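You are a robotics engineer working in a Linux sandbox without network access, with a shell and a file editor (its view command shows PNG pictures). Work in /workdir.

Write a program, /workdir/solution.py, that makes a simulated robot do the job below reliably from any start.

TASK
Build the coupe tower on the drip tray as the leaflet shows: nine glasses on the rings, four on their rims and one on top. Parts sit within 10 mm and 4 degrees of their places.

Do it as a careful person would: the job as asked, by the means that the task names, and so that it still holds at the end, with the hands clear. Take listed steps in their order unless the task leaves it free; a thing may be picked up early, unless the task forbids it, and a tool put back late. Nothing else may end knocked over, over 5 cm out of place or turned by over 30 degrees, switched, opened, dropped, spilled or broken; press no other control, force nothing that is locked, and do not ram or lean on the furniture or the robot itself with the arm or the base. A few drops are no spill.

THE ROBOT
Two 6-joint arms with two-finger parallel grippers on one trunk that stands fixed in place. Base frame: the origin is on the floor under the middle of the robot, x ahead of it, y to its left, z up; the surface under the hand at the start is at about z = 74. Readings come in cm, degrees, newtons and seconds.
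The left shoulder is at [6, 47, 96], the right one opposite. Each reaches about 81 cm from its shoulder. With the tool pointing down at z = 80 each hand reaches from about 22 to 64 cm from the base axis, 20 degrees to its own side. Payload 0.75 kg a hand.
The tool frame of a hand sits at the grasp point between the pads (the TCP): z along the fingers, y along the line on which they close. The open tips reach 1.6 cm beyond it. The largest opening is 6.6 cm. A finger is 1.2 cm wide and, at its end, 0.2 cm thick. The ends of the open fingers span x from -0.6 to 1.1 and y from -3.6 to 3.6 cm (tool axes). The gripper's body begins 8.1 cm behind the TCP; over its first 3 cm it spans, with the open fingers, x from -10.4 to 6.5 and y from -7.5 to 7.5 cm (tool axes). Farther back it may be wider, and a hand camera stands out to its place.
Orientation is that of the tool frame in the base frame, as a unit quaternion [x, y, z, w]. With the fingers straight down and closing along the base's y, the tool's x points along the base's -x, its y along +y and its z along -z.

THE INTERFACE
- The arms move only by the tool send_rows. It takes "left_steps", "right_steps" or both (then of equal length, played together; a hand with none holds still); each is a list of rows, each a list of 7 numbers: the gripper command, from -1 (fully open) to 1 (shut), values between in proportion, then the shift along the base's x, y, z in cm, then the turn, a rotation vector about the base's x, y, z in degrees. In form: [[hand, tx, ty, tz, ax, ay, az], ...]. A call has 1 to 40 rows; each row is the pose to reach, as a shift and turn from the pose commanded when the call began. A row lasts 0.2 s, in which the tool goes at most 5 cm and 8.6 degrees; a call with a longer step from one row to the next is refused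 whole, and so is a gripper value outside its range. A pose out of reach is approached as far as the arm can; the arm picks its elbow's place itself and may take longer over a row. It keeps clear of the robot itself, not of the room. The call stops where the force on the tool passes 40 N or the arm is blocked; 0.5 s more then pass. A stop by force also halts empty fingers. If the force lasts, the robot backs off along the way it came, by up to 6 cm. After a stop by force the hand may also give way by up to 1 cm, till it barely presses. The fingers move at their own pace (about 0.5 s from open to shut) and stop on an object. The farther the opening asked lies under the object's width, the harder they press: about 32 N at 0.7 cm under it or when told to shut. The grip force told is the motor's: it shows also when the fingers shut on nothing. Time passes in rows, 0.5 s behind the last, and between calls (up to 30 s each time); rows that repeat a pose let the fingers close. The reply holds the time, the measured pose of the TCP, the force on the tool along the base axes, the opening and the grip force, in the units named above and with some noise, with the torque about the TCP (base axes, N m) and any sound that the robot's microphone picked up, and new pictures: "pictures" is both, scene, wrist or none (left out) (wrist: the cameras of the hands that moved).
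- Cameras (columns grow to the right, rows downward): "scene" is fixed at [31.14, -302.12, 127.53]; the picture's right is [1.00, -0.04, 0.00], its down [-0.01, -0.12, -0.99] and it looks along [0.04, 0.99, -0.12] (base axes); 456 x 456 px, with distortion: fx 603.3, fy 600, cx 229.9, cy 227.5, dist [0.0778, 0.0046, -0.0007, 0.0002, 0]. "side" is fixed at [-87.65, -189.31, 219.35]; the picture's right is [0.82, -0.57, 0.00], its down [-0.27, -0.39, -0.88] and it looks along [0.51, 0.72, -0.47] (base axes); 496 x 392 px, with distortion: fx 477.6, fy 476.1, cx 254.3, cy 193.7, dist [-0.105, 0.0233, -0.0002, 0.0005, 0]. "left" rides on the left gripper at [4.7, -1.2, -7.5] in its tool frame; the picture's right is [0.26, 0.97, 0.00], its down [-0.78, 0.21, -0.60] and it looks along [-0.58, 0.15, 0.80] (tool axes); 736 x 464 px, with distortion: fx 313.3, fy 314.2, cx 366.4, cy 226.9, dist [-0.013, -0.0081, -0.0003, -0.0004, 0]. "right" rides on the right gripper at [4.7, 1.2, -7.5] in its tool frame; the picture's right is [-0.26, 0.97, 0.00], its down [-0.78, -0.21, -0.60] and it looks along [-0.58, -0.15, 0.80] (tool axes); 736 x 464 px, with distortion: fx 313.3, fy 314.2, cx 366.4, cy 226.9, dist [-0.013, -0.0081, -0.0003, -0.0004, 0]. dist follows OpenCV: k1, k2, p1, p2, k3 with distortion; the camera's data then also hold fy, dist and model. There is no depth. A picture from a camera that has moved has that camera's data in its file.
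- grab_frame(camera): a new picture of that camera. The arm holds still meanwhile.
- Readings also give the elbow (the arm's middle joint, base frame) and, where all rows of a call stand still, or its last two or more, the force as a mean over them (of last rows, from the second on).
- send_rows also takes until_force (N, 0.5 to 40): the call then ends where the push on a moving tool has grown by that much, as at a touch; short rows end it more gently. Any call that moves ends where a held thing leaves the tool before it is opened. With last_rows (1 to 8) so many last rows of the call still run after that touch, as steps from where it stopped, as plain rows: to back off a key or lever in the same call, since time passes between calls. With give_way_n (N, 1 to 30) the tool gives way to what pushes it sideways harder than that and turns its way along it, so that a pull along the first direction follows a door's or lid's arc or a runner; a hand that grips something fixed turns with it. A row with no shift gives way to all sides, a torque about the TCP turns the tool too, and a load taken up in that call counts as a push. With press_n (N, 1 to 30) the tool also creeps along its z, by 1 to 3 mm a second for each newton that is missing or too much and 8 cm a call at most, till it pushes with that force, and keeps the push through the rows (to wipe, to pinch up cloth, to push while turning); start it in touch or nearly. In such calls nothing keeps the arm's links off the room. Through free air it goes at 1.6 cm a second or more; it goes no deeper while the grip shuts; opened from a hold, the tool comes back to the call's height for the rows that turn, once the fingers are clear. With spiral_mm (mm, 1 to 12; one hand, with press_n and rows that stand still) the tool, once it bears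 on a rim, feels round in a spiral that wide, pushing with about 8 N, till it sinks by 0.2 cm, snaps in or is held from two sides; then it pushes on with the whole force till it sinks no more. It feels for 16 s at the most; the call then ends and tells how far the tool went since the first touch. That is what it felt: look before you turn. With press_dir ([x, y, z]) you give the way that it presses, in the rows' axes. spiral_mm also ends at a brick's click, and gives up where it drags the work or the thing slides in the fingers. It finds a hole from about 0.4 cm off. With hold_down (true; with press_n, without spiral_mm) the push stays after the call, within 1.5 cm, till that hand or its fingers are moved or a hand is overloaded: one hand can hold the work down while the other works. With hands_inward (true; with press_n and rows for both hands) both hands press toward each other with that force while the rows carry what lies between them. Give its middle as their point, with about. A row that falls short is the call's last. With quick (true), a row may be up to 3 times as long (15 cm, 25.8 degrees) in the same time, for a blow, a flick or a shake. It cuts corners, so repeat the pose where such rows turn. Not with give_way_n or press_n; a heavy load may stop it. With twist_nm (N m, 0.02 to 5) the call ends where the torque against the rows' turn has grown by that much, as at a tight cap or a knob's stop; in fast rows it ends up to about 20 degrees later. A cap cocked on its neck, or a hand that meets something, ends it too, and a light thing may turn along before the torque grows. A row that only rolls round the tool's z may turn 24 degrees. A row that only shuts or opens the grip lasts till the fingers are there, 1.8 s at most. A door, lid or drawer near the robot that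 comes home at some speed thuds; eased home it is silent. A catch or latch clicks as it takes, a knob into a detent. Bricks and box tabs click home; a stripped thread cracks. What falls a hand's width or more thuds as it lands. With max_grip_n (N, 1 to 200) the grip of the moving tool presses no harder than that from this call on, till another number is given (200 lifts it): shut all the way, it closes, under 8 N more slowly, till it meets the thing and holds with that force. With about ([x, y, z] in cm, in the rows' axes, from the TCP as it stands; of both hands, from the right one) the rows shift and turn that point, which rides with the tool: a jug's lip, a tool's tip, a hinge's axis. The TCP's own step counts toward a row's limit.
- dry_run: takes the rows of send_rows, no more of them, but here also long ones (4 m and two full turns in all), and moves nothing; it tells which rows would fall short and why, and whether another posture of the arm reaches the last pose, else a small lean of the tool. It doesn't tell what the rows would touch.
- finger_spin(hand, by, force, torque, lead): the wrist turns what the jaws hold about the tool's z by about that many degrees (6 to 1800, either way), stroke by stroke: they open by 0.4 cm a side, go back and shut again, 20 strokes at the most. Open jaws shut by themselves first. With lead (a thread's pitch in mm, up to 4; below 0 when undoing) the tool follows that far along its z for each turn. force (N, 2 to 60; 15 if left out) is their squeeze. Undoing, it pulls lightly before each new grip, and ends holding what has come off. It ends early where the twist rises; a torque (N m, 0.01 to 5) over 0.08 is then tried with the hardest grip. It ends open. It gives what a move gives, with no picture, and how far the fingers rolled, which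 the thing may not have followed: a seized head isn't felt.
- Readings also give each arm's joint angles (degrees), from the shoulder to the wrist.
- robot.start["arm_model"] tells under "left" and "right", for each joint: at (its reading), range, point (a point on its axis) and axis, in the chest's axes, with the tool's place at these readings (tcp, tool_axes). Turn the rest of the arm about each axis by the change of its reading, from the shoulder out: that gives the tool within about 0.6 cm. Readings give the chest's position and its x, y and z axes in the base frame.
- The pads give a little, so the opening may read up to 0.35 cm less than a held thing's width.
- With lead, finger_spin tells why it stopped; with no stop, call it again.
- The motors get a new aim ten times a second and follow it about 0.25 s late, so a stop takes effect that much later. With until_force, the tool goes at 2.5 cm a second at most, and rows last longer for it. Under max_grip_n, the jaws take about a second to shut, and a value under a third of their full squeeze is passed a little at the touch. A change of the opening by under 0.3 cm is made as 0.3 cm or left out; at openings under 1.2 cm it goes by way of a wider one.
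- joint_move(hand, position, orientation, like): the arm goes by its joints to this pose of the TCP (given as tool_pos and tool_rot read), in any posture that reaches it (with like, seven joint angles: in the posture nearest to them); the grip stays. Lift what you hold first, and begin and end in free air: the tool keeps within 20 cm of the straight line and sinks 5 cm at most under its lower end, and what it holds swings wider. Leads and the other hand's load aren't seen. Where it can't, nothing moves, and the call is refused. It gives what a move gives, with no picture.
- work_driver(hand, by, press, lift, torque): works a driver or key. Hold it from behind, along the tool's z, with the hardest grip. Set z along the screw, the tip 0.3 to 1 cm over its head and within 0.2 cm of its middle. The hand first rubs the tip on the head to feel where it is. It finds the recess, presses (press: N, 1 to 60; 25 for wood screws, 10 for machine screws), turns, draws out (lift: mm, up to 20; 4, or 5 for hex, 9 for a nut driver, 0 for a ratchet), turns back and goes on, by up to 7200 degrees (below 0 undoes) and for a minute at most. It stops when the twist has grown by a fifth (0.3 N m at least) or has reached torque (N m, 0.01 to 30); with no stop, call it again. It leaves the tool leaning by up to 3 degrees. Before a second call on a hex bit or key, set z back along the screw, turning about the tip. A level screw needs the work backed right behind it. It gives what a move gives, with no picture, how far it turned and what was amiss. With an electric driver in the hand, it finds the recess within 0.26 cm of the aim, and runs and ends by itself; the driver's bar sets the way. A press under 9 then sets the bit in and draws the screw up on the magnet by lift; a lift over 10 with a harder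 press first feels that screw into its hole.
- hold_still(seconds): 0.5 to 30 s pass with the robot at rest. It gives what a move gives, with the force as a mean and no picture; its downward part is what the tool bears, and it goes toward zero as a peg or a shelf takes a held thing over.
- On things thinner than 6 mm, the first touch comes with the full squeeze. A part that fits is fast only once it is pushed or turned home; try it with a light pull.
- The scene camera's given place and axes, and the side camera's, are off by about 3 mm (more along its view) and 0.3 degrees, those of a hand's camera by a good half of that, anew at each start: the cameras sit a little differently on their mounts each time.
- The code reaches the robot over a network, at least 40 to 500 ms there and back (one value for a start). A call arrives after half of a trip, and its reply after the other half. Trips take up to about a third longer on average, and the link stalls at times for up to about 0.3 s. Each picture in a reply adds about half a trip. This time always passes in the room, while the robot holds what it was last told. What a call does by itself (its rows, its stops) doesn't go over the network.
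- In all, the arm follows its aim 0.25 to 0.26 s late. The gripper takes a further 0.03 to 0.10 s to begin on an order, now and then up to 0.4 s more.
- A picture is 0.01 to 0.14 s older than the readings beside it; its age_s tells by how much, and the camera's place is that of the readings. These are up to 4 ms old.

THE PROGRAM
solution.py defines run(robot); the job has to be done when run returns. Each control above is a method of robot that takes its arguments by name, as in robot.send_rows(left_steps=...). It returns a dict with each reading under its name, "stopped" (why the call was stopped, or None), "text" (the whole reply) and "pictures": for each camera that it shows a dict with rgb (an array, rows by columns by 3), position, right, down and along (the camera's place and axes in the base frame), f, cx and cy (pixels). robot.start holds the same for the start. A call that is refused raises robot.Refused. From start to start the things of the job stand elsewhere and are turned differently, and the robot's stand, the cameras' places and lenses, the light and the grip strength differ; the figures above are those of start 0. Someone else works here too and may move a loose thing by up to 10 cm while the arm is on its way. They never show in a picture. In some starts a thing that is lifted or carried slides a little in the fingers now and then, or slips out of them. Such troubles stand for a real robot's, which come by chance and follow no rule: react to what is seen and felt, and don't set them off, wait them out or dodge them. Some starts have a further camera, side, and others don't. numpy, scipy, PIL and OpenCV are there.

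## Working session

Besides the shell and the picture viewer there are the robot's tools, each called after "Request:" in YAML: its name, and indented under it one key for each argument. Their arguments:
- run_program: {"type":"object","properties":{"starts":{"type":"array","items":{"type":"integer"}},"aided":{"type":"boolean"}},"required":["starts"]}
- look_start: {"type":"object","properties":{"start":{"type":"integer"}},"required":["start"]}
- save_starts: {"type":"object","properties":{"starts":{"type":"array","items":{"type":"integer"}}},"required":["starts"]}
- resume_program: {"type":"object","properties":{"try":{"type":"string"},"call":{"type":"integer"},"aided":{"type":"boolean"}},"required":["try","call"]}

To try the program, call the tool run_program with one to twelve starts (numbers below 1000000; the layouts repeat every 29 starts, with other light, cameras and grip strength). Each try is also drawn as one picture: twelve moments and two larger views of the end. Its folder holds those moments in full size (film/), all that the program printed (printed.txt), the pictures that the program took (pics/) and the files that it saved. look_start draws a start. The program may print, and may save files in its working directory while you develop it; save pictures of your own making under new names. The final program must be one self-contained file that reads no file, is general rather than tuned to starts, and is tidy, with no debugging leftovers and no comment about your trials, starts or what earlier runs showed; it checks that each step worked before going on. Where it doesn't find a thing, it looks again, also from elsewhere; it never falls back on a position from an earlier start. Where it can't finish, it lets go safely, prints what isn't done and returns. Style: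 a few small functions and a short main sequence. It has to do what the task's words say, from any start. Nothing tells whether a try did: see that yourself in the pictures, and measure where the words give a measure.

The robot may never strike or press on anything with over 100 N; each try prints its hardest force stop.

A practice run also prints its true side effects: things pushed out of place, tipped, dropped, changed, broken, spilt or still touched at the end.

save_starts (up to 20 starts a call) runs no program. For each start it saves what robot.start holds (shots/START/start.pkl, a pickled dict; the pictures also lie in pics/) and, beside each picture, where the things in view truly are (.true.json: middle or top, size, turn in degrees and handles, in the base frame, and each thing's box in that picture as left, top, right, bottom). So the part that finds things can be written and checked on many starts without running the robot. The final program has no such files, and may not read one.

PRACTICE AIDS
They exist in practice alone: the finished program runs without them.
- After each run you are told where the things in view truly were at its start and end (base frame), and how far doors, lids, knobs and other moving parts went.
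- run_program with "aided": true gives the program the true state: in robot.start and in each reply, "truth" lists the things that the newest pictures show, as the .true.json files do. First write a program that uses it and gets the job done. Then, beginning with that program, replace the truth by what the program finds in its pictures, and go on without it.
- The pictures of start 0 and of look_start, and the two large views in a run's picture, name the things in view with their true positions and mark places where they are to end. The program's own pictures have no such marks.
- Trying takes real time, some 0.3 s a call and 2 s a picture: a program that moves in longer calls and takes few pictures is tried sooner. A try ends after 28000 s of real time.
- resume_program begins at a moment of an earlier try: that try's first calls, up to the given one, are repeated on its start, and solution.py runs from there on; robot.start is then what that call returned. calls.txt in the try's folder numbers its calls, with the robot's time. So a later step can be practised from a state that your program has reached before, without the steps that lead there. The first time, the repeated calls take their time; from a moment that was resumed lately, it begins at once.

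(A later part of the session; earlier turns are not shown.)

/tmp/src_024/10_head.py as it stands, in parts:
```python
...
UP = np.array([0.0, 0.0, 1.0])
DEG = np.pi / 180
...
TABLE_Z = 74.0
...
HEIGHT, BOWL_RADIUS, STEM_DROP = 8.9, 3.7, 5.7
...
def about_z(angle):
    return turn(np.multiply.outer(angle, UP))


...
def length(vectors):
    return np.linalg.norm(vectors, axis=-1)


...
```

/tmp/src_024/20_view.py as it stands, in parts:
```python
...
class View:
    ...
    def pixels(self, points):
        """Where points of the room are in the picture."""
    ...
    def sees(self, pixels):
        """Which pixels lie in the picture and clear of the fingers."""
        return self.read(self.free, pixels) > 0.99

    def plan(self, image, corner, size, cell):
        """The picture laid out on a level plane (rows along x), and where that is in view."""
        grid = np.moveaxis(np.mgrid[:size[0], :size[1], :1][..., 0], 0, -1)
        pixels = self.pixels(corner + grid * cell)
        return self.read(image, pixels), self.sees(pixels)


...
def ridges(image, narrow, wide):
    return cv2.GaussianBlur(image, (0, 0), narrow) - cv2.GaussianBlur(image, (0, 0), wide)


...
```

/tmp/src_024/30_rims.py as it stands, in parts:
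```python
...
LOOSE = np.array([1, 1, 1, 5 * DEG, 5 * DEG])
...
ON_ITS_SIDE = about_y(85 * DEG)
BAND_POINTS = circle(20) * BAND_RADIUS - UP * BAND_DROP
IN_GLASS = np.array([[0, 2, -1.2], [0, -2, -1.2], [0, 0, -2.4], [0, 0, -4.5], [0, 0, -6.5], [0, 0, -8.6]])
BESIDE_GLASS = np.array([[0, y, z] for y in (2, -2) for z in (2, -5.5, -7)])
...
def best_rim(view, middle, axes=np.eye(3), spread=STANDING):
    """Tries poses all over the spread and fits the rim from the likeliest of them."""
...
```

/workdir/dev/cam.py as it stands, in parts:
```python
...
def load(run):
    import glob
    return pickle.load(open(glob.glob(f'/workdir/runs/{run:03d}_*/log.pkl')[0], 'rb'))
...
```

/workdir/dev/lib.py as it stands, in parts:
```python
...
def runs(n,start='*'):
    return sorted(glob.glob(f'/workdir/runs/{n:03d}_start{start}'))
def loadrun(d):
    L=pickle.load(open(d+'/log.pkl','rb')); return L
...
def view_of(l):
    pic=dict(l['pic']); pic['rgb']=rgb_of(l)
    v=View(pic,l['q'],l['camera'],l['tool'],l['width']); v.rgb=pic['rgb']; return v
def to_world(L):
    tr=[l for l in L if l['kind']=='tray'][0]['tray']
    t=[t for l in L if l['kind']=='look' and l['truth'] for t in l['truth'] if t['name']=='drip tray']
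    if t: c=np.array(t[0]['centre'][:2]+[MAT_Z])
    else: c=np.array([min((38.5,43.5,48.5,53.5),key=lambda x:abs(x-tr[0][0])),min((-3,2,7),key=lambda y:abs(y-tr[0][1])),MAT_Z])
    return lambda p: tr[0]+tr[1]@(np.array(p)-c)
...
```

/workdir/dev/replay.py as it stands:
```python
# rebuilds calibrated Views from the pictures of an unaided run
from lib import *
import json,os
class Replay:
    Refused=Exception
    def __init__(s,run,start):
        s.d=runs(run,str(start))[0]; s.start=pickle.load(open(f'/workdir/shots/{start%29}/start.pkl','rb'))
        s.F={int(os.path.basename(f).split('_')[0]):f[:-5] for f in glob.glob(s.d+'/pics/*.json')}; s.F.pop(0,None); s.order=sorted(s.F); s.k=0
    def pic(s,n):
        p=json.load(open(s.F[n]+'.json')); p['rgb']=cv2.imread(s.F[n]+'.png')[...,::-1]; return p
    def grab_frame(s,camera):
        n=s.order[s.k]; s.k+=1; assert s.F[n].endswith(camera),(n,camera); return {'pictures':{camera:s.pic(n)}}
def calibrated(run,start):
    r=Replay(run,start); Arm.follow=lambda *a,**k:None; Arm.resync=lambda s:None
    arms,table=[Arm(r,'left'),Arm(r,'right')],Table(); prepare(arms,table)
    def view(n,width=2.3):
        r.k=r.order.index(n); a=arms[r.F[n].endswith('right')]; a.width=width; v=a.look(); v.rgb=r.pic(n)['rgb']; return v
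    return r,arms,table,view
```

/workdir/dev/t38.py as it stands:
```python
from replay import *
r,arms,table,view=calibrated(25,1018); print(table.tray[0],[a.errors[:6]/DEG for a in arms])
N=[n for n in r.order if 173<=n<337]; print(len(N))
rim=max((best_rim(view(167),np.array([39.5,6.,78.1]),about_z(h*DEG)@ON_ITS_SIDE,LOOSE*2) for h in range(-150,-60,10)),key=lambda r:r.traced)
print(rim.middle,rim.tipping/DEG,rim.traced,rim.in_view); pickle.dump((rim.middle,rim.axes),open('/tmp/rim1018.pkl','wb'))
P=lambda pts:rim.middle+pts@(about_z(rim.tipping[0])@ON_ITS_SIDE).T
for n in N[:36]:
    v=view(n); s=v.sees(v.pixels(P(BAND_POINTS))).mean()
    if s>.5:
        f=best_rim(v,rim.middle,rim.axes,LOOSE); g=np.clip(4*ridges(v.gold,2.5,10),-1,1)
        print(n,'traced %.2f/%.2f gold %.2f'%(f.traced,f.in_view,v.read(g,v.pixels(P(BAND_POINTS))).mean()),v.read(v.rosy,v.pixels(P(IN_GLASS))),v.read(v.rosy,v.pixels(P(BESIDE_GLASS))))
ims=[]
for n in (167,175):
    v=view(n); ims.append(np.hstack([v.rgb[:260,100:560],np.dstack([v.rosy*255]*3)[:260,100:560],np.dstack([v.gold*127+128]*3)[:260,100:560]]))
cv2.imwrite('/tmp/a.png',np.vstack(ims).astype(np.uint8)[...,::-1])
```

```bash
cd /workdir/dev; cat mock.py; echo ------; cat mock2.py; echo ------; cat t35.py; echo -----; cat t34.py; echo ------; cat t37.py; ls ../runs | tail -30; df -h /workdir | tail -1; free -g
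```

```text
# kinematic dry run of the planner and all motions on the 29 layouts, with true obstacles
import json,glob,sys,time,pickle
src=''.join(open(f).read() for f in sorted(glob.glob('/workdir/src/*.py')))
exec(compile(src,'src','exec'))
np.set_printoptions(precision=1,suppress=True,linewidth=220)
def note(*a,**k): pass
def layout(s):
    T={}
    for f in glob.glob(f'/workdir/shots/{s}/pics/*.true.json'):
        for t in json.load(open(f))['things']: T[(t['name'],tuple(t['centre']))]=t
    T=list(T.values())
    tr=[t for t in T if t['name']=='drip tray']; tray=np.array((tr[0]['centre'][:2] if tr else [48.5,7])+[MAT_Z])
    lf=[t for t in T if t['name'].startswith('tower')]
    lf=(np.array(lf[0]['centre']),(lf[0]['yaw']+90)*DEG) if lf else (np.array([tray[0]+27,tray[1],87.3]),0)
    return tray,lf,[np.array(t['centre'][:2]+[82.9]) for t in T if t['name']=='coupe'],pickle.load(open(f'/workdir/shots/{s}/start.pkl','rb'))
def leaf_gap(P,lf):
    l=(P-[*lf[0][:2],74])@about_z(lf[1]); x,y,z=l.T
    def seg(a,b):
        a,b=np.array(a),np.array(b); p=np.c_[x,z]; t=np.clip((p-a)@(b-a)/((b-a)@(b-a)),0,1); return length(p-a-t[:,None]*(b-a))
    d=np.minimum(seg((-9.65,0),(LT,26.5)),seg((9.65,0),(LT,26.5)))
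    d[(z<26.5)&(x>-9.65+(LT+9.65)*z/26.5)&(x<9.65+(LT-9.65)*z/26.5)]=0
    return np.hypot(d,np.maximum(abs(y)-21,0)).min()
LT=2.0
def cyl_gap(P,rims):
    if not len(rims): return 99
    a=P[:,None]-np.array(rims); r=length(a[...,:2]); z=a[...,2]
    return np.hypot(np.maximum(r-3.7,0),np.maximum(z,0)).min()
class R:
    Refused=Exception
class MArm(Arm):
    def resync(s): pass
    def settle(s,*a): pass
    def fingers(s,o):
        s.opening=o; s.width=max(o,.35); W=s.W; p,a=s.tool()
        if o==0:
            i=int(length(np.array(W['g'])-p).argmin()); g=W['g'].pop(i); W['held']=(a.T@(g-p),a.T)
        elif W['held'] is not None:
            W['g'].append(p+a@W['held'][0]); W['held']=None
    def follow(s,path,pace=3):
        W=s.W; by=sys._getframe(1); by=by.f_back if by.f_code.co_name in('line',) else by; name=by.f_code.co_name
        if name in('look_at','park'): name+='<'+by.f_back.f_code.co_name
        for old,new in zip([s.q,*path],path):
            n=row_count(old,new,2.0); W['rows']+=row_count(old,new,pace)
            for q in np.linspace(old,new,n+1)[1:]:
                p,a=s.tool(q); H=HAND_POINTS.copy(); f=H[:,2]>-6.7; H[f,1]+=np.sign(H[f,1])*(s.opening-PINCH_OPENING)/2
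                wr=p-a[:,2]*20; el=s.shoulder+(about_z(q[0])@about_y(q[1]))[:,2]*UPPER_ARM
                P=np.vstack([p+H@a.T,np.linspace(wr,el,8)-UP*4])
                G=W['g']; near=[g for g in G if not(name in('pick_up','let_go','put_down') and length(np.cross(g-p,a[:,2]))<4.6 and (g-p)@a[:,2]>-1.5)]
                def rec(k,v):
                    if v<W['min'].get(k,(99,))[0]: W['min'][k]=(round(float(v),1),name,len([g for g in G if abs(g[:2]-W['tray'][:2]).max()<10]))
                rec('tip',cyl_gap(P[:len(H)][f],near)); rec('body',cyl_gap(np.vstack([P[:len(H)][~f],P[len(H):]]),G)); rec('leaf',leaf_gap(P,W['lf'])); rec('trunk',-(TRUNK_CORNER-s.shoulder-hand_at(*forward(q))).min(-1).max()); rec('joint',joint_margin(q)/DEG if name not in('rise','park<run') or W['n'] else 99)
                if W['held'] is not None:
                    g=p+a@W['held'][0]; Q=np.vstack([g+circle(16)*3.7,g+circle(16)*3-UP*8.9]); rec('gleaf',leaf_gap(Q,W['lf']))
                    if length(g-W['place'])>3.2: rec('glass',cyl_gap(Q,G))
        s.q=path[-1]
    def look(s):
        v=R(); v.tool=s.tool(); v.index=0; v.arm=s; return v
def best_rim(view,middle,axes=np.eye(3),*a,**k): return Rim(middle,axes,1,1)
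fit_rim=best_rim
def search_standing(view): return [Rim(g,np.eye(3),1,1) for g in view.arm.W['g'] if abs(g[2]-82.9)<1]
def search_lying(*a): return []
def calibrate_mock(arm,tray):
    for height, swing, roll, lean in [(32, 0, 0, 10), (28, 20, 50, 15), (23, -15, 95, 25), (32, 10, 130, 10), (23, 25, 80, 35), (25, -25, 20, 30),(23, 10, -40, 10), (34, -20, -90, 25), (24, 15, -100, 30), (26, 0, -80, 10)]:
        arm.follow([posture_to_see(arm, tray[0], height, swing * DEG, roll * DEG, lean * DEG)], 4.0)
def sim(s,verbose=False):
    tray,lf,G,st=layout(s); r=R(); r.start=st
    W=dict(g=list(G),held=None,lf=lf,min={},rows=0,tray=tray,n=0)
    arms=[MArm(r,n) for n in('left','right')]
    for a in arms: a.W=W; p,ax=a.tool(); a.line(np.maximum(p,[-999,-999,102]),ax); park(a)
    W['n']=1
    t=Table(); t.tray=(tray,np.eye(3))
    for a in arms: calibrate_mock(a,t.tray); park(a)
    survey(arms,t); out=[]; t0=time.time()
    while len(t.tower)<len(G):
        step=len(t.tower); assert len(out)<20; m=plan(arms,t,step); W['place']=m.place
        lean=np.arcsin(-m.grip.axes[0,2])/DEG; out.append(f"{m.arm.name[0]}{lean:.0f}:{m.cost:.0f}+{m.route()[2]:.0f}")
        pick_up(m); lower(m,m.place,carry(m)); let_go(m.arm)
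        t.spare=[g for g in t.spare if length(g.middle-m.rim)>4]; t.tower.update({} if m.is_detour else {step:Rim(m.place,np.eye(3),1,1)}); t.spare+=[Rim(m.place,np.eye(3),1,1)]*int(m.is_detour)
        look_at(m.arm,m.place,22); park(m.arm)
    print(s,len(G),W['rows'],round(time.time()-t0),' '.join(out)); print('   ',W['min'],flush=True)
if __name__=='__main__':
    import os
    if os.environ.get('CROSS'):
        _rank=rank; SIDES=np.random.default_rng(int(os.environ['CROSS'])+int(sys.argv[1])).choice([1,-1],14)
        def rank(arm,table,step,rim): return _rank(arm,table,step,rim)+200*(arm.side!=SIDES[step])
    for s in map(int,sys.argv[1:]):
        try: sim(s)
        except Trouble as e: print(s,'TROUBLE',e)
------
# feasibility and clearances of righting a lying coupe when the tower has 13
import sys; args=sys.argv[1:]; sys.argv=['x']
exec(open('mock.py').read().split("if __name__")[0])
GL=np.vstack([circle(16)*3.7,circle(16)*3-UP*8.9])
class LArm(MArm):
    def fingers(s,o):
        s.opening=o; s.width=max(o,.35); W=s.W; p,a=s.tool()
        if o==0: W['held']=(a.T@(W['rim'].middle-p),a.T@W['rim'].axes)
        elif W['held'] is not None: W['g'].append(p+a@W['held'][0]); W['held']=None
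    def follow(s,path,pace=3):
        W=s.W; by=sys._getframe(1); by=by.f_back if by.f_code.co_name in('line',) else by; name=by.f_code.co_name
        def rec(k,v):
            if v<W['min'].get(k,(99,))[0]: W['min'][k]=(round(float(v),1),name)
        for old,new in zip([s.q,*path],path):
            for q in np.linspace(old,new,row_count(old,new,2.0)+1)[1:]:
                p,a=s.tool(q); H=hand_at(p,a); wr=p-a[:,2]*20; el=s.shoulder+(about_z(q[0])@about_y(q[1]))[:,2]*UPPER_ARM
                P=np.vstack([H,np.linspace(wr,el,8)-UP*4]); G=W['g'] if name!='let_go' else W['g'][:13]
                rec('hand',cyl_gap(P,G)); rec('leaf',leaf_gap(P,W['lf'])); rec('floor',(P[:,2]-74-12*(P[:,1]<tray[1]-51.5)).min()); rec('joint',joint_margin(q)/DEG)
                rec('trunk',-(TRUNK_CORNER-s.shoulder-hand_at(*forward(q))).min(-1).max())
                if W['held'] is not None:
                    Q=p+a@W['held'][0]+GL@(a@W['held'][1]).T; rec('gleaf',leaf_gap(Q,W['lf'])); rec('glass',cyl_gap(Q,G) if Q[:,2].min()>77 else 9)
        s.q=path[-1]
rng=np.random.default_rng(int(args[0])); bad=stems=0; N=int(args[1])
for k in range(N):
    s=int(rng.integers(29)); tray,lf,G,st=layout(s); r=R(); r.start=st
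    if s==22: continue
    t=Table(); t.tray=(tray,np.eye(3)); t.tower={i:Rim(t.place(i),np.eye(3),1,1) for i in range(13)}
    while True:
        c=G[rng.integers(len(G))]+[*rng.normal(0,4,2),0]; h=rng.uniform(0,360); ax=about_z(h*DEG)@ON_ITS_SIDE
        rim=Rim(np.array([*c[:2],77.7])+4.4*ax[:,2]*[1,1,0],ax,1,1); Q=rim.middle+GL@ax.T
        if np.abs(Q-tray)[:,:2].max(1).min()>12.5 and leaf_gap(Q,lf)>0 and Q[:,0].min()>17: break
    t.spare=[rim]; W=dict(g=[x.middle for x in t.tower.values()],held=None,lf=lf,min={},rim=rim)
    arms=[LArm(r,n) for n in('left','right')]
    for a in arms: a.W=W; park(a)
    W['min']={}
    head=f"{s} {rim.middle[:2]} rel {(rim.middle-tray)[:2]} h {h:.0f}"
    try:
        for _ in range(4):
            m=plan(arms,t,13); pick_up(m); lower(m,m.place,carry(m)); let_go(m.arm); park(m.arm)
            if not m.grip.by_stem: break
            head+=f' STEM {m.arm.name[0]} {m.cost:.0f}+{m.route()[2]:.0f}'; W['g'].pop(); W['rim']=Rim(m.place,coupe_axes(m.route()[1][-1]),1,1); t.spare=[W['rim']]; stems+=1
    except Trouble: bad+=1; print(head,'NO PLAN'); continue
    flag={k:v for k,v in W['min'].items() if v[0]<dict(hand=2,leaf=2,floor=1,joint=3,trunk=1,gleaf=1,glass=1)[k]}
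    if flag or m.cost+m.route()[2]>14 or head.count('STEM')>1: print(head,m.arm.name[0],'lean %.0f cost %.0f+%.0f'%(np.arcsin(-m.grip.axes[0,2])/DEG,m.cost,m.route()[2]),flag or '')
print('no plan',bad,'stems',stems,'of',N)
------
import sys,numpy as np
P=np.array([[r*7.7,c*7.7,78.9] for r in(-1,0,1) for c in(-1,0,1)]+[[r*3.85,c*3.85,87.8] for r in(-1,1) for c in(-1,1)]+[[0,0,96.7]])
Z={'a':78.9,'b':87.8,'c':96.7}
for line in sys.stdin:
    head,rest=line.split(':'); s,x,y=head.split()
    C=np.array([[float(t.split()[0]),float(t.split()[1]),Z[t.split()[2]]] for t in rest.split(';')])
    D=np.linalg.norm((P+[float(x),float(y),0])[:,None]-C,axis=2)
    print(s,len(C),len(set(D.argmin(1))),'worst mm %.1f'%(10*D.min(1).max()))
-----
# old vs new code on logged pictures: joint errors, tray search, standing rims
from lib import *
old={}; exec(''.join(open(f).read() for f in sorted(glob.glob('/tmp/src_021/*.py'))),old)
q=np.random.default_rng(0).normal(size=(4,5,6)); e=np.random.default_rng(1).normal(size=20)
print(abs(joint_errors(q,e)-old['joint_errors'](q,e)).max(),abs(joint_errors(q[0,0],e)-old['joint_errors'](q[0,0],e)).max())
for d in runs(21):
    L=loadrun(d); W=to_world(L)
    l=[l for l in L if l['kind']=='look'][0]; v=view_of(l)
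    a,b=search_tray(v,np.array([45,0,MAT_Z]),22),old['search_tray'](v,np.array([45,0,MAT_Z]),22); same=abs(a[0]-b[0]).max()
    out=dict(new=[0,0,[]],old=[0,0,[]]); worst=0; best={}
    for k,l in enumerate([l for l in L if l['kind']=='look' and l['by'][1]=='survey'][:84]):
        v=view_of(l); T=np.array([W(t['centre']) for t in l['truth'] if t['name']=='coupe']+[[0,0,0]])+UP*4.45
        for name,rims in (('new',search_standing(v)),('old',old['search_rims'](v,82.9))):
            for r in rims:
                e=length((T-r.middle)[:,:2]); ok=e.min()<1.5; out[name][0]+=int(ok)
                if not ok: out[name][2].append((k,r.middle.round().tolist(),round(float(r.traced),2)))
                if ok and name=='new' and k<12:
                    key=tuple(T[e.argmin()].round()); best[key]=max(best.get(key,(0,0)),(r.traced,e.min()))
    print(d[-7:],same,out,'worst chosen err %.2f least traced %.2f'%(max(b[1] for b in best.values()),min(b[0] for b in best.values())),len(best))
------
import sys,glob,cv2,numpy as np
d=glob.glob(f'/workdir/runs/{int(sys.argv[1]):03d}_start{sys.argv[2]}')[0]; ims=[]
for n in sys.argv[3:]:
    f=glob.glob(d+f'/pics/{int(n):03d}_*.png')[0]; im=cv2.resize(cv2.imread(f)[:300,60:676],(462,225),interpolation=cv2.INTER_AREA); cv2.putText(im,n,(5,20),0,.6,(0,255,0),2); ims.append(im)
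while len(ims)%3: ims.append(ims[0]*0)
cv2.imwrite('/tmp/sheet.png',np.vstack([np.hstack(ims[i:i+3]) for i in range(0,len(ims),3)]))
022_start95
022_start96
022_start99
023_start105
023_start107
023_start110
023_start113
024_start1001
024_start1002
024_start1003
024_start1004
024_start1005
024_start1006
024_start1007
024_start1008
024_start1009
024_start1010
024_start1011
024_start1012
025_start1013
025_start1014
025_start1015
025_start1016
025_start1017
025_start1018
025_start1019
025_start1020
025_start1021
026_start1018
026_start1021
/dev/vda        252G   24G   58G  29% /
               total        used        free      shared  buff/cache   available
Mem:               3           0           3           0           0           3
Swap:              0           0           0
```

```bash
cd /workdir/dev; time python3 t38.py; cat ../runs/025_start1018/printed.txt | head -30
```

```text
[38.38 -3.39 74.45] [array([-1.85, -0.14,  0.16, -0.89,  0.99, -1.74]), array([-1.59, -0.47,  0.6 , -1.61,  1.18, -1.98])]
72
[37.63  4.29 78.07] [-131.72   81.69    0.  ] 0.6666666666666666 1.0
175 traced 0.68/1.00 gold 0.59 [0.82 0.93 1.   0.12 0.   0.8 ] [0.22 0.   0.   0.07 0.   0.  ]
182 traced 0.72/1.00 gold 0.62 [1.   0.82 1.   0.14 0.13 0.  ] [0. 0. 0. 0. 0. 0.]
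189 traced 0.65/0.80 gold 0.63 [0.   0.26 0.1  1.   1.   1.  ] [0.62 0.66 0.92 0.08 1.   0.  ]
202 traced 0.20/0.66 gold 0.68 [0.66 0.68 1.   0.01 0.23 1.  ] [0.07 0.03 0.11 0.   0.   0.  ]
204 traced 0.98/1.00 gold 0.73 [0.   0.37 0.81 0.61 0.44 0.57] [0.05 0.   0.   0.   0.   0.05]
206 traced 1.00/1.00 gold 0.79 [0.34 0.   0.12 0.3  0.66 0.  ] [0.   0.   0.   0.   0.   0.26]
210 traced 0.52/0.52 gold 0.50 [0.16 1.   1.   0.09 0.15 0.99] [0.   0.   0.   0.04 0.   0.  ]
225 traced 0.28/0.53 gold 0.41 [1.   0.77 1.   0.35 0.07 0.09] [0.1  0.   0.02 0.02 0.   0.01]
229 traced 0.87/1.00 gold 0.77 [0.1  0.   0.   0.61 1.   0.85] [0.   0.   0.87 0.12 0.01 0.12]
239 traced 0.79/1.00 gold 0.78 [0.   0.   0.   0.08 1.   1.  ] [0.   0.   0.89 0.09 0.   0.  ]
252 traced 0.73/0.92 gold 0.71 [0.   0.56 0.97 0.   0.75 0.88] [0.95 0.88 0.75 0.   0.   0.65]
Trying again: the left arm stopped: stopped in row 7 (left hand): the held thing left the tool; the commanded pose is now the measured one.
Trying again: the left arm stopped: stopped in row 7 (left hand): the force on the tool passed its limit at 40 N (the readings are from after the stop); the commanded pose is now the measured one.
Trying again: a coupe is not where it was.
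Not done: no coupe can be brought to the next place. 4 of 14 coupes are in the tower.
real	0m11.754s
user	0m11.509s
sys	0m0.234s
```

```bash
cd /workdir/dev
cat > t39.py <<'EOF'
# candidates of the lying search with a low threshold, and how well the band is traced for each
from lib import *
def candidates(views, around, least=0.015):
    cell, size, headings = 0.3, (220, 380), about_z(np.arange(0, 360, 4) * DEG)
    corner = np.array([around[0] - 30, around[1] - 57, TABLE_Z + BOWL_RADIUS])
    def match(images, points):
        total = 0
        for point in points @ ON_ITS_SIDE.T:
            origin = corner + UP * point[2]
            plans, seen = zip(*(view.plan(image, origin, size, cell) for view, image in zip(views, images)))
            level = np.float32(np.sum(np.multiply(plans, seen), 0) / np.maximum(np.sum(seen, 0), 2))
            shifts = np.rint(headings @ point / cell).astype(int)[:, :2]
            total += np.array([np.roll(level, -shift, (0, 1)) for shift in shifts])
        return np.maximum(total, 0) / len(points)
    gold, rosy = [np.clip(4 * ridges(view.gold, 2.5, 10), -1, 1) for view in views], [view.rosy for view in views]
    G=match(gold, BAND_POINTS); R=np.maximum(match(rosy, IN_GLASS) - match(rosy, BESIDE_GLASS), 0)
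    scores = G * R ** 2
    best = scores.max(0); out=[]
    for i, j in np.argwhere((best == ndimage.maximum_filter(best, 31)) & (best > least)):
        h=scores[:, i, j].argmax(); out.append((best[i,j],G[h,i,j],R[h,i,j],corner + [i * cell, j * cell, 0], headings[h] @ ON_ITS_SIDE))
    return sorted(out,key=lambda c:-c[0])
def report(tag,views,around,T,top=5):
    C=candidates(views,around); print(tag,len(views),'views',len(C),'candidates; lying truth',[t.round(1).tolist() for t in T])
    for s,g,r,m,a in C[:top]:
        V=[v for v in views if v.sees(v.pixels(m+BAND_POINTS@a.T)).mean()>.6]
        F=sorted([best_rim(v,m,a,LOOSE) for v in V],key=lambda f:-f.traced)
        e=min([length((m-4.45*a[:,2]-t)[:2]) for t in T]+[99])
        print('   %s s %.3f g %.2f r %.2f'%('TRUE ' if e<2 else 'false',s,g,r),m[:2],'e %.1f'%e,len(V),np.array([f.traced for f in F[:4]]),np.array([length(f.middle-m) for f in F[:4]]),flush=True)
def passes(L):
    cur=[]
    for l in L:
        if l['kind']=='look' and l['by'][1]=='survey': cur.append(l)
        if l['kind']=='survey':
            for a,b in((0,12),(12,36),(36,72)):
                if len(cur)>=b: yield cur[a:b]
            cur=[]
if __name__=='__main__':
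    for arg in sys.argv[1:]:
        for d in runs(*(lambda p:(int(p[0]),*p[1:]))(arg.split(':'))):
            L=loadrun(d); W=to_world(L); tray=[l for l in L if l['kind']=='tray'][0]['tray']
            for P in passes(L):
                T={tuple(t['centre']) for l in P for t in l['truth'] or [] if t['name']=='coupe' and t['tilt']>45}
                report(f"{d.split('/')[-1]} n{P[0]['n']}",[view_of(l) for l in P],tray[0],[W(t) for t in T])
EOF
cat > t40.py <<'EOF'
from replay import *
import t39
r,arms,table,view=calibrated(25,1018)
N=[n for n in r.order if 173<=n<337]
m,a=pickle.load(open('/tmp/rim1018.pkl','rb'))
for x,y in((0,12),(12,36),(36,72)):
    t39.report('1018',[view(n) for n in N[x:y]],table.tray[0],[m-4.45*a[:,2]],8)
EOF
time python3 t40.py; (time python3 t39.py 23 > /tmp/t39_23.txt) 2>&1 | grep real; head -70 /tmp/t39_23.txt
```

```text
1018 12 views 25 candidates; lying truth [[40.6, 7.6, 77.4]]
   TRUE  s 0.119 g 0.52 r 0.48 [37.48  4.41] e 0.2 3 [0.72 0.7  0.65] [0.44 0.37 0.49]
   false s 0.076 g 0.22 r 0.59 [ 33.28 -29.19] e 40.2 2 [0.3  0.23] [0.25 0.36]
   false s 0.068 g 0.25 r 0.52 [ 31.48 -42.99] e 54.4 2 [0.28 0.26] [0.18 0.04]
   false s 0.067 g 0.18 r 0.62 [ 32.08 -47.79] e 54.7 2 [0.23 0.23] [0.11 0.33]
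   false s 0.053 g 0.23 r 0.48 [ 65.68 -33.69] e 52.7 1 [0.17] [0.66]
   false s 0.049 g 0.26 r 0.43 [40.48 19.71] e 12.1 3 [0.21 0.17 0.14] [0.22 0.18 0.16]
   false s 0.046 g 0.17 r 0.52 [ 48.88 -24.09] e 33.7 2 [0.31 0.23] [0.35 0.16]
   false s 0.045 g 0.19 r 0.48 [37.18 32.01] e 27.7 3 [0.22 0.17 0.15] [0.35 0.28 0.8 ]
1018 24 views 10 candidates; lying truth [[40.6, 7.6, 77.4]]
   TRUE  s 0.096 g 0.56 r 0.41 [37.78  4.11] e 0.3 6 [0.99 0.96 0.86 0.82] [0.31 0.3  0.48 0.42]
   false s 0.043 g 0.20 r 0.47 [ 31.48 -47.19] e 54.6 3 [0.26 0.16 0.13] [0.71 0.32 0.38]
   false s 0.041 g 0.11 r 0.63 [56.98 -2.19] e 23.5 5 [0.22 0.18 0.17 0.17] [0.42 0.12 0.5  0.44]
   false s 0.033 g 0.15 r 0.47 [ 54.88 -15.69] e 30.3 6 [0.28 0.27 0.26 0.09] [0.37 0.35 0.58 0.12]
   false s 0.021 g 0.49 r 0.21 [49.78 -5.19] e 13.3 5 [0.3  0.25 0.12 0.12] [0.66 0.46 0.51 0.23]
   false s 0.019 g 0.12 r 0.39 [66.88 32.91] e 32.4 6 [0.56 0.49 0.47 0.37] [0.22 0.4  0.64 0.8 ]
   false s 0.018 g 0.13 r 0.38 [28.18 18.21] e 19.9 4 [0.19 0.18 0.16 0.11] [0.93 0.28 0.36 0.27]
   false s 0.018 g 0.14 r 0.36 [ 33.88 -30.69] e 39.5 4 [0.36 0.35 0.28 0.16] [1.11 0.49 1.13 0.06]
1018 36 views 7 candidates; lying truth [[40.6, 7.6, 77.4]]
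   TRUE  s 0.089 g 0.47 r 0.43 [37.48  4.11] e 0.2 9 [0.89 0.75 0.63 0.55] [0.16 0.58 0.58 0.24]
   false s 0.032 g 0.12 r 0.52 [ 54.88 -15.69] e 30.1 14 [0.31 0.31 0.27 0.27] [0.44 0.35 0.58 0.23]
   false s 0.028 g 0.10 r 0.52 [56.98 -2.49] e 23.7 10 [0.31 0.29 0.25 0.24] [0.12 1.06 0.52 0.18]
   false s 0.024 g 0.18 r 0.36 [ 30.88 -45.69] e 51.5 6 [0.32 0.28 0.18 0.17] [0.43 0.12 0.66 0.21]
   false s 0.020 g 0.12 r 0.41 [30.88 52.11] e 46.4 2 [0.05 0.02] [0.12 0.53]
   false s 0.017 g 0.10 r 0.42 [ 28.18 -55.29] e 68.2 5 [0.23 0.23 0.19 0.15] [0.7  1.09 0.17 0.13]
   false s 0.016 g 0.05 r 0.58 [73.18 49.71] e 52.1 7 [0.07 0.04 0.   0.  ] [0.63 0.03 0.   0.  ]
real	3m49.613s
023_start105 n58 12 views 19 candidates; lying truth []
   false s 0.096 g 0.31 r 0.56 [ 26.9 -21.4] e 99.0 2 [0.14 0.13] [0.61 0.06]
   false s 0.084 g 0.33 r 0.50 [ 38.6 -20.5] e 99.0 3 [0.37 0.15 0.12] [0.35 0.28 0.15]
   false s 0.073 g 0.22 r 0.58 [ 32.9 -32.8] e 99.0 1 [0.17] [0.26]
   false s 0.056 g 0.26 r 0.47 [36.2 12.2] e 99.0 3 [0.33 0.22 0.17] [0.38 0.44 0.01]
   false s 0.051 g 0.31 r 0.41 [25.7 24.5] e 99.0 2 [0.16 0.15] [0.3  0.05]
023_start105 n273 12 views 21 candidates; lying truth []
   false s 0.079 g 0.22 r 0.60 [ 60.2 -32.2] e 99.0 2 [0.31 0.23] [0.67 0.38]
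   false s 0.058 g 0.31 r 0.44 [25.7 23.6] e 99.0 2 [0.3  0.21] [0.18 0.39]
   false s 0.057 g 0.20 r 0.54 [ 36.5 -35.5] e 99.0 2 [0.21 0.2 ] [0.23 0.25]
   false s 0.054 g 0.22 r 0.50 [ 45.5 -16.6] e 99.0 2 [0.05 0.03] [0.17 0.29]
   false s 0.048 g 0.17 r 0.53 [ 53.6 -19.6] e 99.0 3 [0.29 0.23 0.19] [0.39 0.5  0.36]
023_start105 n582 12 views 17 candidates; lying truth [[44.4, -50.7, 77.3]]
   TRUE  s 0.302 g 0.44 r 0.83 [ 45.2 -55. ] e 0.2 4 [0.7  0.58 0.54 0.43] [0.22 0.21 0.25 0.21]
   false s 0.056 g 0.32 r 0.42 [ 44.6 -15.4] e 39.6 2 [0.35 0.35] [0.17 0.33]
   false s 0.053 g 0.30 r 0.42 [48.8 -7. ] e 44.0 1 [0.01] [0.23]
   false s 0.045 g 0.18 r 0.50 [ 53.6 -19.6] e 33.1 3 [0.26 0.26 0.22] [0.18 0.46 0.33]
   false s 0.044 g 0.19 r 0.48 [25.7 -8.8] e 46.1 1 [0.12] [0.67]
023_start105 n628 12 views 16 candidates; lying truth [[38.5, -29.3, 77.3]]
   TRUE  s 0.460 g 0.69 r 0.82 [ 37.1 -33.4] e 0.1 2 [0.85 0.74] [0.18 0.18]
   false s 0.078 g 0.30 r 0.51 [ 47.  -14.8] e 17.2 2 [0.31 0.21] [0.11 0.26]
   false s 0.057 g 0.21 r 0.52 [25.7 -8.8] e 24.0 1 [0.12] [0.6]
   false s 0.052 g 0.40 r 0.36 [49.4 -5.2] e 24.6 2 [0.12 0.  ] [0.49 0.  ]
   false s 0.045 g 0.13 r 0.59 [ 53.  -19.3] e 20.7 3 [0.28 0.19 0.18] [0.4  0.52 0.21]
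023_start105 n685 12 views 17 candidates; lying truth []
   false s 0.068 g 0.37 r 0.43 [ 47.  -14.8] e 99.0 2 [0.34 0.23] [0.17 0.26]
   false s 0.054 g 0.21 r 0.51 [ 40.7 -34.9] e 99.0 3 [0.22 0.18 0.15] [0.42 0.62 0.19]
   false s 0.052 g 0.22 r 0.48 [25.7 -8.8] e 99.0 1 [0.17] [0.91]
   false s 0.050 g 0.36 r 0.37 [49.1 -4.9] e 99.0 2 [0.12 0.08] [0.15 0.52]
   false s 0.045 g 0.16 r 0.53 [34.7 41.9] e 99.0 2 [0.01 0.  ] [0.11 0.  ]
023_start105 n734 12 views 16 candidates; lying truth []
   false s 0.082 g 0.25 r 0.57 [ 53.3 -39.1] e 99.0 3 [0.32 0.25 0.12] [0.27 0.28 0.2 ]
   false s 0.066 g 0.31 r 0.46 [ 47.  -14.8] e 99.0 2 [0.21 0.21] [0.14 0.21]
   false s 0.063 g 0.22 r 0.54 [25.7 -8.8] e 99.0 1 [0.12] [0.77]
   false s 0.054 g 0.32 r 0.41 [49.1 -4.9] e 99.0 2 [0.13 0.13] [0.65 0.41]
   false s 0.051 g 0.32 r 0.40 [ 25.7 -14.2] e 99.0 2 [0.18 0.14] [0.27 0.28]
023_start105 n783 12 views 17 candidates; lying truth [[22.1, -40.5, 77.3]]
   false s 0.076 g 0.43 r 0.42 [49.4 -5.2] e 41.8 2 [0.12 0.  ] [0.24 0.  ]
   false s 0.065 g 0.31 r 0.46 [ 47.  -14.8] e 34.8 2 [0.28 0.19] [0.13 0.3 ]
   false s 0.050 g 0.30 r 0.41 [ 25.7 -13.9] e 25.9 2 [0.2  0.17] [0.16 0.16]
   false s 0.048 g 0.19 r 0.50 [25.7 -8.8] e 34.3 1 [0.17] [0.92]
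   false s 0.047 g 0.17 r 0.54 [ 53.3 -19.3] e 40.7 3 [0.28 0.19 0.17] [0.2  0.44 0.18]
023_start105 n809 24 views 10 candidates; lying truth [[22.1, -40.5, 77.3]]
   TRUE  s 0.187 g 0.42 r 0.67 [ 18.8 -37.3] e 0.1 2 [0.68 0.54] [0.32 0.18]
   false s 0.045 g 0.14 r 0.56 [ 55.7 -20.8] e 39.5 6 [0.35 0.29 0.29 0.28] [0.6  1.38 0.31 0.11]
   false s 0.044 g 0.34 r 0.36 [ 26.  -11.5] e 31.3 8 [0.43 0.4  0.29 0.18] [0.39 0.37 0.83 0.34]
   false s 0.041 g 0.43 r 0.31 [48.8 -8.8] e 38.5 6 [0.46 0.24 0.23 0.18] [0.5  0.49 0.23 0.22]
   false s 0.023 g 0.59 r 0.20 [25.1 -4. ] e 36.9 9 [0.32 0.27 0.27 0.24] [0.44 0.32 0.24 0.67]
023_start105 n880 12 views 18 candidates; lying truth [[39.2, -29.4, 77.3]]
   TRUE  s 0.441 g 0.72 r 0.78 [ 38.  -33.4] e 0.2 3 [0.85 0.77 0.62] [0.2  0.28 0.27]
   false s 0.075 g 0.31 r 0.49 [ 47.  -14.8] e 17.1 2 [0.27 0.2 ] [0.13 0.29]
   false s 0.051 g 0.43 r 0.35 [49.4 -5.2] e 24.5 2 [0.11 0.  ] [0.19 0.  ]
   false s 0.050 g 0.25 r 0.45 [25.4 -7.9] e 24.6 1 [0.09] [0.31]
   false s 0.046 g 0.18 r 0.51 [ 53.6 -19.3] e 21.2 3 [0.32 0.26 0.14] [0.4  0.22 0.1 ]
023_start105 n937 12 views 17 candidates; lying truth []
   false s 0.071 g 0.33 r 0.46 [ 47.  -14.8] e 99.0 2 [0.34 0.17] [0.12 0.33]
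   false s 0.071 g 0.48 r 0.39 [49.4 -5.2] e 99.0 2 [0.11 0.  ] [0.18 0.  ]
   false s 0.049 g 0.19 r 0.51 [25.4 -7.9] e 99.0 1 [0.08] [0.31]
   false s 0.049 g 0.33 r 0.38 [ 25.7 -13.9] e 99.0 2 [0.23 0.17] [0.11 0.13]
   false s 0.048 g 0.23 r 0.46 [ 41.  -34.9] e 99.0 3 [0.25 0.21 0.15] [0.65 0.69 0.15]
023_start107 n56 12 views 22 candidates; lying truth []
   false s 0.112 g 0.38 r 0.55 [ 25.01 -17.5 ] e 99.0 2 [0.29 0.23] [0.17 0.41]
   false s 0.078 g 0.26 r 0.55 [ 31.91 -41.5 ] e 99.0 2 [0.3  0.23] [0.04 0.25]
   false s 0.063 g 0.17 r 0.61 [ 36.71 -16.9 ] e 99.0 2 [0.28 0.07] [0.65 0.17]
   false s 0.053 g 0.20 r 0.51 [34.91 35.3 ] e 99.0 3 [0.24 0.2  0.19] [0.06 0.23 0.49]
   false s 0.049 g 0.20 r 0.49 [37.31 23.9 ] e 99.0 3 [0.56 0.25 0.22] [0.44 0.03 0.19]
023_start107 n265 12 views 17 candidates; lying truth []
   false s 0.069 g 0.35 r 0.44 [ 31.61 -39.4 ] e 99.0 2 [0.21 0.17] [0.47 0.62]
   false s 0.067 g 0.24 r 0.53 [37.61 26.  ] e 99.0 2 [0.28 0.23] [0.56 0.47]
   false s 0.065 g 0.20 r 0.57 [ 47.51 -29.2 ] e 99.0 2 [0.28 0.21] [0.62 0.23]
real	0m41.779s
user	0m40.464s
sys	0m0.663s
```

```bash
cd /workdir/dev
(python3 t39.py 16 17 18 > /tmp/t39_a.txt 2>&1 &) ; timeout 570 python3 t39.py 19 20 15:10 > /tmp/t39_b.txt 2>&1; wc -l /tmp/t39_*.txt
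```

```text
  270 /tmp/t39_23.txt
  411 /tmp/t39_a.txt
  431 /tmp/t39_b.txt
 1112 total
```

```bash
cd /workdir/dev; sleep 120; pgrep -f t39.py; cat > t41.py <<'EOF'
import re,sys,numpy as np
rows=[]
for f in sys.argv[1:]:
    for line in open(f):
        if not line.startswith(' '): head=line.strip(); rank=0; continue
        m=re.match(r'\s+(\w+)\s+s (\S+) g (\S+) r (\S+) \[(.*?)\] e (\S+) (\d+) \[(.*?)\] \[(.*?)\]',line)
        if not m: print('?',line); continue
        tr=[float(x) for x in m[8].split()]+[0,0]
        rows.append((m[1],float(m[2]),float(m[3]),float(m[4]),m[5],float(m[6]),int(m[7]),tr[0],tr[1],rank,head[:60],m[9])); rank+=1
print('TRUE');
for r in sorted([r for r in rows if r[0]=='TRUE'],key=lambda r:r[8])[:30]: print(r)
print(len([r for r in rows if r[0]=='TRUE']),'false:',len([r for r in rows if r[0]!='TRUE']))
for r in sorted([r for r in rows if r[0]!='TRUE'],key=lambda r:-r[8])[:22]: print(r)
print('by score')
for r in sorted([r for r in rows if r[0]!='TRUE'],key=lambda r:-r[1])[:8]: print(r)
EOF
python3 t41.py /tmp/t39_*.txt
```

```text
8481
TRUE
('TRUE', 0.564, 0.62, 0.95, ' 34.61 -28.6 ', 0.1, 1, 0.87, 0, 0, '023_start107 n576 12 views 14 candidates; lying truth [[36.4', '0.19')
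('TRUE', 0.294, 0.72, 0.64, '39.39 30.27', 0.0, 1, 0.81, 0, 0, '023_start110 n663 12 views 18 candidates; lying truth [[40.7', '0.17')
('TRUE', 0.318, 0.6, 0.73, '38.79 29.97', 0.4, 1, 0.82, 0, 0, '023_start110 n815 12 views 18 candidates; lying truth [[40.2', '0.38')
('TRUE', 0.432, 0.61, 0.84, ' 50.87 -26.37', 0.0, 1, 0.52, 0, 1, '017_start14 n670 12 views 17 candidates; lying truth [[32.7,', '0.28')
('TRUE', 0.238, 0.74, 0.57, ' 31.67 -29.97', 0.3, 1, 0.71, 0, 1, '017_start14 n716 12 views 16 candidates; lying truth [[33.2,', '0.25')
('TRUE', 0.442, 0.59, 0.86, ' 50.87 -26.37', 0.0, 1, 0.57, 0, 0, '017_start14 n759 12 views 19 candidates; lying truth [[32.7,', '0.39')
('TRUE', 0.349, 0.7, 0.7, ' 32.27 -22.77', 0.2, 1, 1.0, 0, 1, '017_start14 n1067 12 views 18 candidates; lying truth [[33.7', '0.26')
('TRUE', 0.061, 0.23, 0.52, ' 20.27 -27.87', 0.2, 0, 0, 0, 2, '017_start14 n1147 12 views 18 candidates; lying truth [[48.2', '')
('TRUE', 0.274, 0.44, 0.79, ' 20.57 -27.87', 0.0, 1, 0.5, 0, 0, '017_start14 n1173 24 views 12 candidates; lying truth [[21.4', '0.09')
('TRUE', 0.078, 0.25, 0.56, ' 20.57 -27.87', 0.0, 1, 0.64, 0, 1, '017_start14 n1223 12 views 17 candidates; lying truth [[21.4', '0.13')
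('TRUE', 0.275, 0.42, 0.81, ' 20.27 -27.87', 0.3, 1, 0.54, 0, 0, '017_start14 n1249 24 views 13 candidates; lying truth [[21.4', '0.17')
('TRUE', 0.273, 0.53, 0.72, '37.91 29.3 ', 0.0, 1, 0.67, 0, 0, '019_start22 n1073 12 views 17 candidates; lying truth [[-794', '0.13')
('TRUE', 0.2, 0.51, 0.63, '37.61 29.  ', 0.2, 1, 0.63, 0, 0, '019_start22 n1597 12 views 19 candidates; lying truth [[-794', '0.25')
('TRUE', 0.046, 0.17, 0.52, '39.44 22.38', 1.7, 2, 0.11, 0.11, 4, '019_start6 n612 12 views 18 candidates; lying truth [[35.4, ', '0.13 0.15')
('TRUE', 0.272, 0.51, 0.73, ' 50.57 -38.37', 0.1, 2, 0.96, 0.13, 1, '017_start14 n1325 12 views 18 candidates; lying truth [[33.1', '0.11 0.98')
('TRUE', 0.08, 0.18, 0.67, '44.29 27.33', 0.8, 2, 0.23, 0.17, 2, '018_start14 n112 12 views 21 candidates; lying truth [[45.2,', '0.19 0.15')
('TRUE', 0.061, 0.16, 0.62, '44.29 27.33', 0.8, 2, 0.22, 0.2, 4, '018_start14 n356 12 views 20 candidates; lying truth [[45.2,', '0.25 0.11')
('TRUE', 0.356, 0.42, 0.92, '51.71 22.1 ', 0.1, 2, 0.73, 0.28, 0, '019_start22 n902 12 views 17 candidates; lying truth [[-794.', '0.28 0.34')
('TRUE', 0.362, 0.44, 0.91, '51.71 22.4 ', 0.1, 2, 0.67, 0.33, 1, '019_start22 n845 12 views 19 candidates; lying truth [[55.6,', '0.2  0.13')
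('TRUE', 0.378, 0.46, 0.9, ' 36.41 -36.7 ', 0.2, 2, 0.77, 0.38, 0, '023_start107 n682 12 views 17 candidates; lying truth [[35.4', '0.3  0.62')
('TRUE', 0.092, 0.51, 0.43, '47.59 34.23', 0.6, 2, 0.53, 0.4, 1, '018_start14 n356 12 views 20 candidates; lying truth [[45.2,', '0.56 0.01')
('TRUE', 0.183, 0.58, 0.56, '36.11 29.28', 0.1, 2, 0.56, 0.42, 0, '015_start10 n240 12 views 22 candidates; lying truth [[34.1,', '0.06 0.21')
('TRUE', 0.521, 0.62, 0.92, '43.91 46.94', 0.2, 2, 0.65, 0.44, 0, '019_start19 n869 12 views 17 candidates; lying truth [[45.7,', '0.1  0.12')
('TRUE', 0.46, 0.64, 0.85, ' 50.87 -26.37', 0.0, 2, 0.66, 0.49, 0, '017_start14 n716 12 views 16 candidates; lying truth [[33.2,', '0.13 0.21')
('TRUE', 0.234, 0.31, 0.87, '76.01 41.61', 0.1, 5, 0.81, 0.49, 0, '020_start22 n1010 12 views 22 candidates; lying truth [[72.0', '0.08 0.09 0.1  0.49')
('TRUE', 0.34, 0.5, 0.82, '52.08 38.  ', 0.2, 3, 0.6, 0.51, 0, '016_start26 n880 12 views 14 candidates; lying truth [[47.9,', '0.38 0.37 0.18')
('TRUE', 0.436, 0.48, 0.96, '58.61 36.2 ', 0.2, 3, 0.56, 0.51, 0, '019_start22 n1426 12 views 19 candidates; lying truth [[-794', '0.14 0.18 0.36')
('TRUE', 0.451, 0.56, 0.9, '61.72 35.61', 0.2, 3, 0.9, 0.53, 0, '023_start113 n724 12 views 19 candidates; lying truth [[59.6', '0.27 0.21 0.56')
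('TRUE', 0.218, 0.62, 0.59, ' 50.87 -26.37', 0.3, 2, 0.69, 0.53, 0, '017_start14 n176 12 views 19 candidates; lying truth [[47.7,', '0.17 0.37')
('TRUE', 0.436, 0.59, 0.86, ' 50.87 -26.37', 0.0, 2, 0.63, 0.53, 1, '017_start14 n565 12 views 20 candidates; lying truth [[31.6,', '0.12 0.31')
144 false: 972
('false', 0.033, 0.54, 0.25, '32.28  1.7 ', 37.0, 7, 0.57, 0.42, 1, '016_start26 n756 24 views 10 candidates; lying truth [[47.9,', '0.23 0.25 0.31 0.37')
('false', 0.061, 0.24, 0.51, ' 73.61 -41.5 ', 99.0, 4, 0.47, 0.42, 4, '019_start22 n437 12 views 20 candidates; lying truth []', '0.45 0.55 0.27 0.15')
('false', 0.032, 0.51, 0.25, '41.81 -4.3 ', 30.5, 8, 0.51, 0.42, 2, '019_start22 n1149 36 views 6 candidates; lying truth [[-794.', '0.26 0.21 0.37 0.52')
('false', 0.031, 0.52, 0.24, '41.81 -4.3 ', 41.3, 8, 0.43, 0.42, 2, '019_start22 n1502 36 views 6 candidates; lying truth [[-794.', '0.28 0.28 0.51 0.49')
('false', 0.044, 0.34, 0.36, ' 26.  -11.5', 31.3, 8, 0.43, 0.4, 2, '023_start105 n809 24 views 10 candidates; lying truth [[22.1', '0.39 0.37 0.83 0.34')
('false', 0.048, 0.24, 0.45, '43.38 -4.6 ', 37.5, 3, 0.43, 0.38, 4, '016_start26 n730 12 views 14 candidates; lying truth [[47.9,', '0.35 2.53 0.49')
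('false', 0.019, 0.18, 0.32, '49.9  -0.88', 36.1, 9, 0.49, 0.38, 4, '016_start3 n1093 36 views 6 candidates; lying truth [[34.9, ', '0.33 0.37 0.26 1.36')
('false', 0.062, 0.2, 0.56, '66.71 -7.36', 99.0, 5, 0.44, 0.38, 3, '019_start19 n56 12 views 21 candidates; lying truth []', '0.34 0.46 0.5  0.56')
('false', 0.042, 0.19, 0.47, '49.91  4.64', 99.0, 3, 0.47, 0.38, 3, '019_start19 n820 12 views 19 candidates; lying truth []', '0.72 0.16 0.8 ')
('false', 0.033, 0.39, 0.29, '42.41 -6.1 ', 99.0, 9, 0.43, 0.38, 1, '019_start22 n1329 36 views 7 candidates; lying truth [[-794.', '0.15 0.6  0.34 0.72')
('false', 0.08, 0.18, 0.67, ' 71.51 -20.49', 99.0, 4, 0.4, 0.38, 0, '020_start22 n712 12 views 16 candidates; lying truth []', '0.29 0.5  0.51 0.09')
('false', 0.034, 0.53, 0.25, '32.28  1.1 ', 37.8, 7, 0.43, 0.37, 2, '016_start26 n906 24 views 14 candidates; lying truth [[47.9,', '0.49 0.34 0.32 0.32')
('false', 0.032, 0.15, 0.46, ' 59.57 -13.17', 28.8, 7, 0.4, 0.37, 3, '017_start14 n1505 24 views 7 candidates; lying truth [[48.2,', '1.32 0.13 0.48 0.33')
('false', 0.042, 0.17, 0.5, ' 70.91 -24.1 ', 57.5, 11, 0.38, 0.37, 1, '019_start22 n1673 36 views 6 candidates; lying truth [[-794.', '0.64 1.49 0.62 0.12')
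('false', 0.029, 0.52, 0.24, '41.81 -4.3 ', 30.2, 8, 0.41, 0.37, 2, '019_start22 n1673 36 views 6 candidates; lying truth [[-794.', '0.28 0.46 0.41 0.34')
('false', 0.037, 0.44, 0.29, '26.8  -2.98', 34.9, 6, 0.47, 0.36, 2, '016_start3 n838 24 views 8 candidates; lying truth [[43.6, -', '0.13 0.43 0.76 0.17')
('false', 0.016, 0.25, 0.25, '50.57 -5.07', 30.0, 9, 0.37, 0.36, 3, '017_start14 n1555 36 views 4 candidates; lying truth [[48.2,', '0.19 0.56 0.11 1.49')
('false', 0.043, 0.19, 0.48, '43.68 -0.68', 43.5, 2, 0.39, 0.36, 3, '017_start26 n777 12 views 19 candidates; lying truth [[52.7,', '0.65 0.23')
('false', 0.051, 0.27, 0.43, '49.34  4.68', 99.0, 3, 0.42, 0.36, 2, '019_start6 n1108 12 views 15 candidates; lying truth []', '0.2  0.81 0.14')
('false', 0.056, 0.32, 0.42, ' 44.6 -15.4', 39.6, 2, 0.35, 0.35, 1, '023_start105 n582 12 views 17 candidates; lying truth [[44.4', '0.17 0.33')
('false', 0.023, 0.25, 0.3, '50.61 -0.87', 40.6, 9, 0.62, 0.35, 2, '016_start14 n650 36 views 4 candidates; lying truth [[32.6, ', '0.19 0.48 0.38 0.23')
('false', 0.043, 0.21, 0.45, '49.91  4.64', 99.0, 3, 0.43, 0.35, 3, '019_start19 n971 12 views 17 candidates; lying truth []', '0.74 0.13 0.84')
by score
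('false', 0.112, 0.38, 0.55, ' 25.01 -17.5 ', 99.0, 2, 0.29, 0.23, 0, '023_start107 n56 12 views 22 candidates; lying truth []', '0.17 0.41')
('false', 0.111, 0.34, 0.57, ' 25.31 -15.72', 99.0, 2, 0.31, 0.27, 0, '015_start10 n56 12 views 20 candidates; lying truth []', '0.45 0.48')
('false', 0.106, 0.38, 0.53, '49.96  1.56', 35.2, 2, 0.18, 0.12, 1, '017_start7 n574 12 views 17 candidates; lying truth [[45.0, ', '0.1  0.29')
('false', 0.104, 0.4, 0.51, '26.87  3.93', 43.7, 2, 0.33, 0.18, 1, '017_start14 n1414 12 views 18 candidates; lying truth [[48.2', '0.89 0.56')
('false', 0.104, 0.34, 0.55, '49.96  0.66', 34.5, 1, 0.27, 0, 1, '017_start7 n1022 12 views 16 candidates; lying truth [[45.6,', '0.28')
('false', 0.103, 0.34, 0.55, '46.66 -8.94', 99.0, 3, 0.18, 0.03, 0, '017_start7 n680 12 views 17 candidates; lying truth []', '0.2  0.05 0.1 ')
('false', 0.101, 0.29, 0.59, '38.28 17.62', 99.0, 2, 0.26, 0.25, 0, '017_start26 n56 12 views 20 candidates; lying truth []', '0.08 0.53')
('false', 0.101, 0.21, 0.69, '49.36  0.66', 99.0, 2, 0.19, 0.13, 0, '017_start7 n631 12 views 16 candidates; lying truth []', '0.12 0.23')
```

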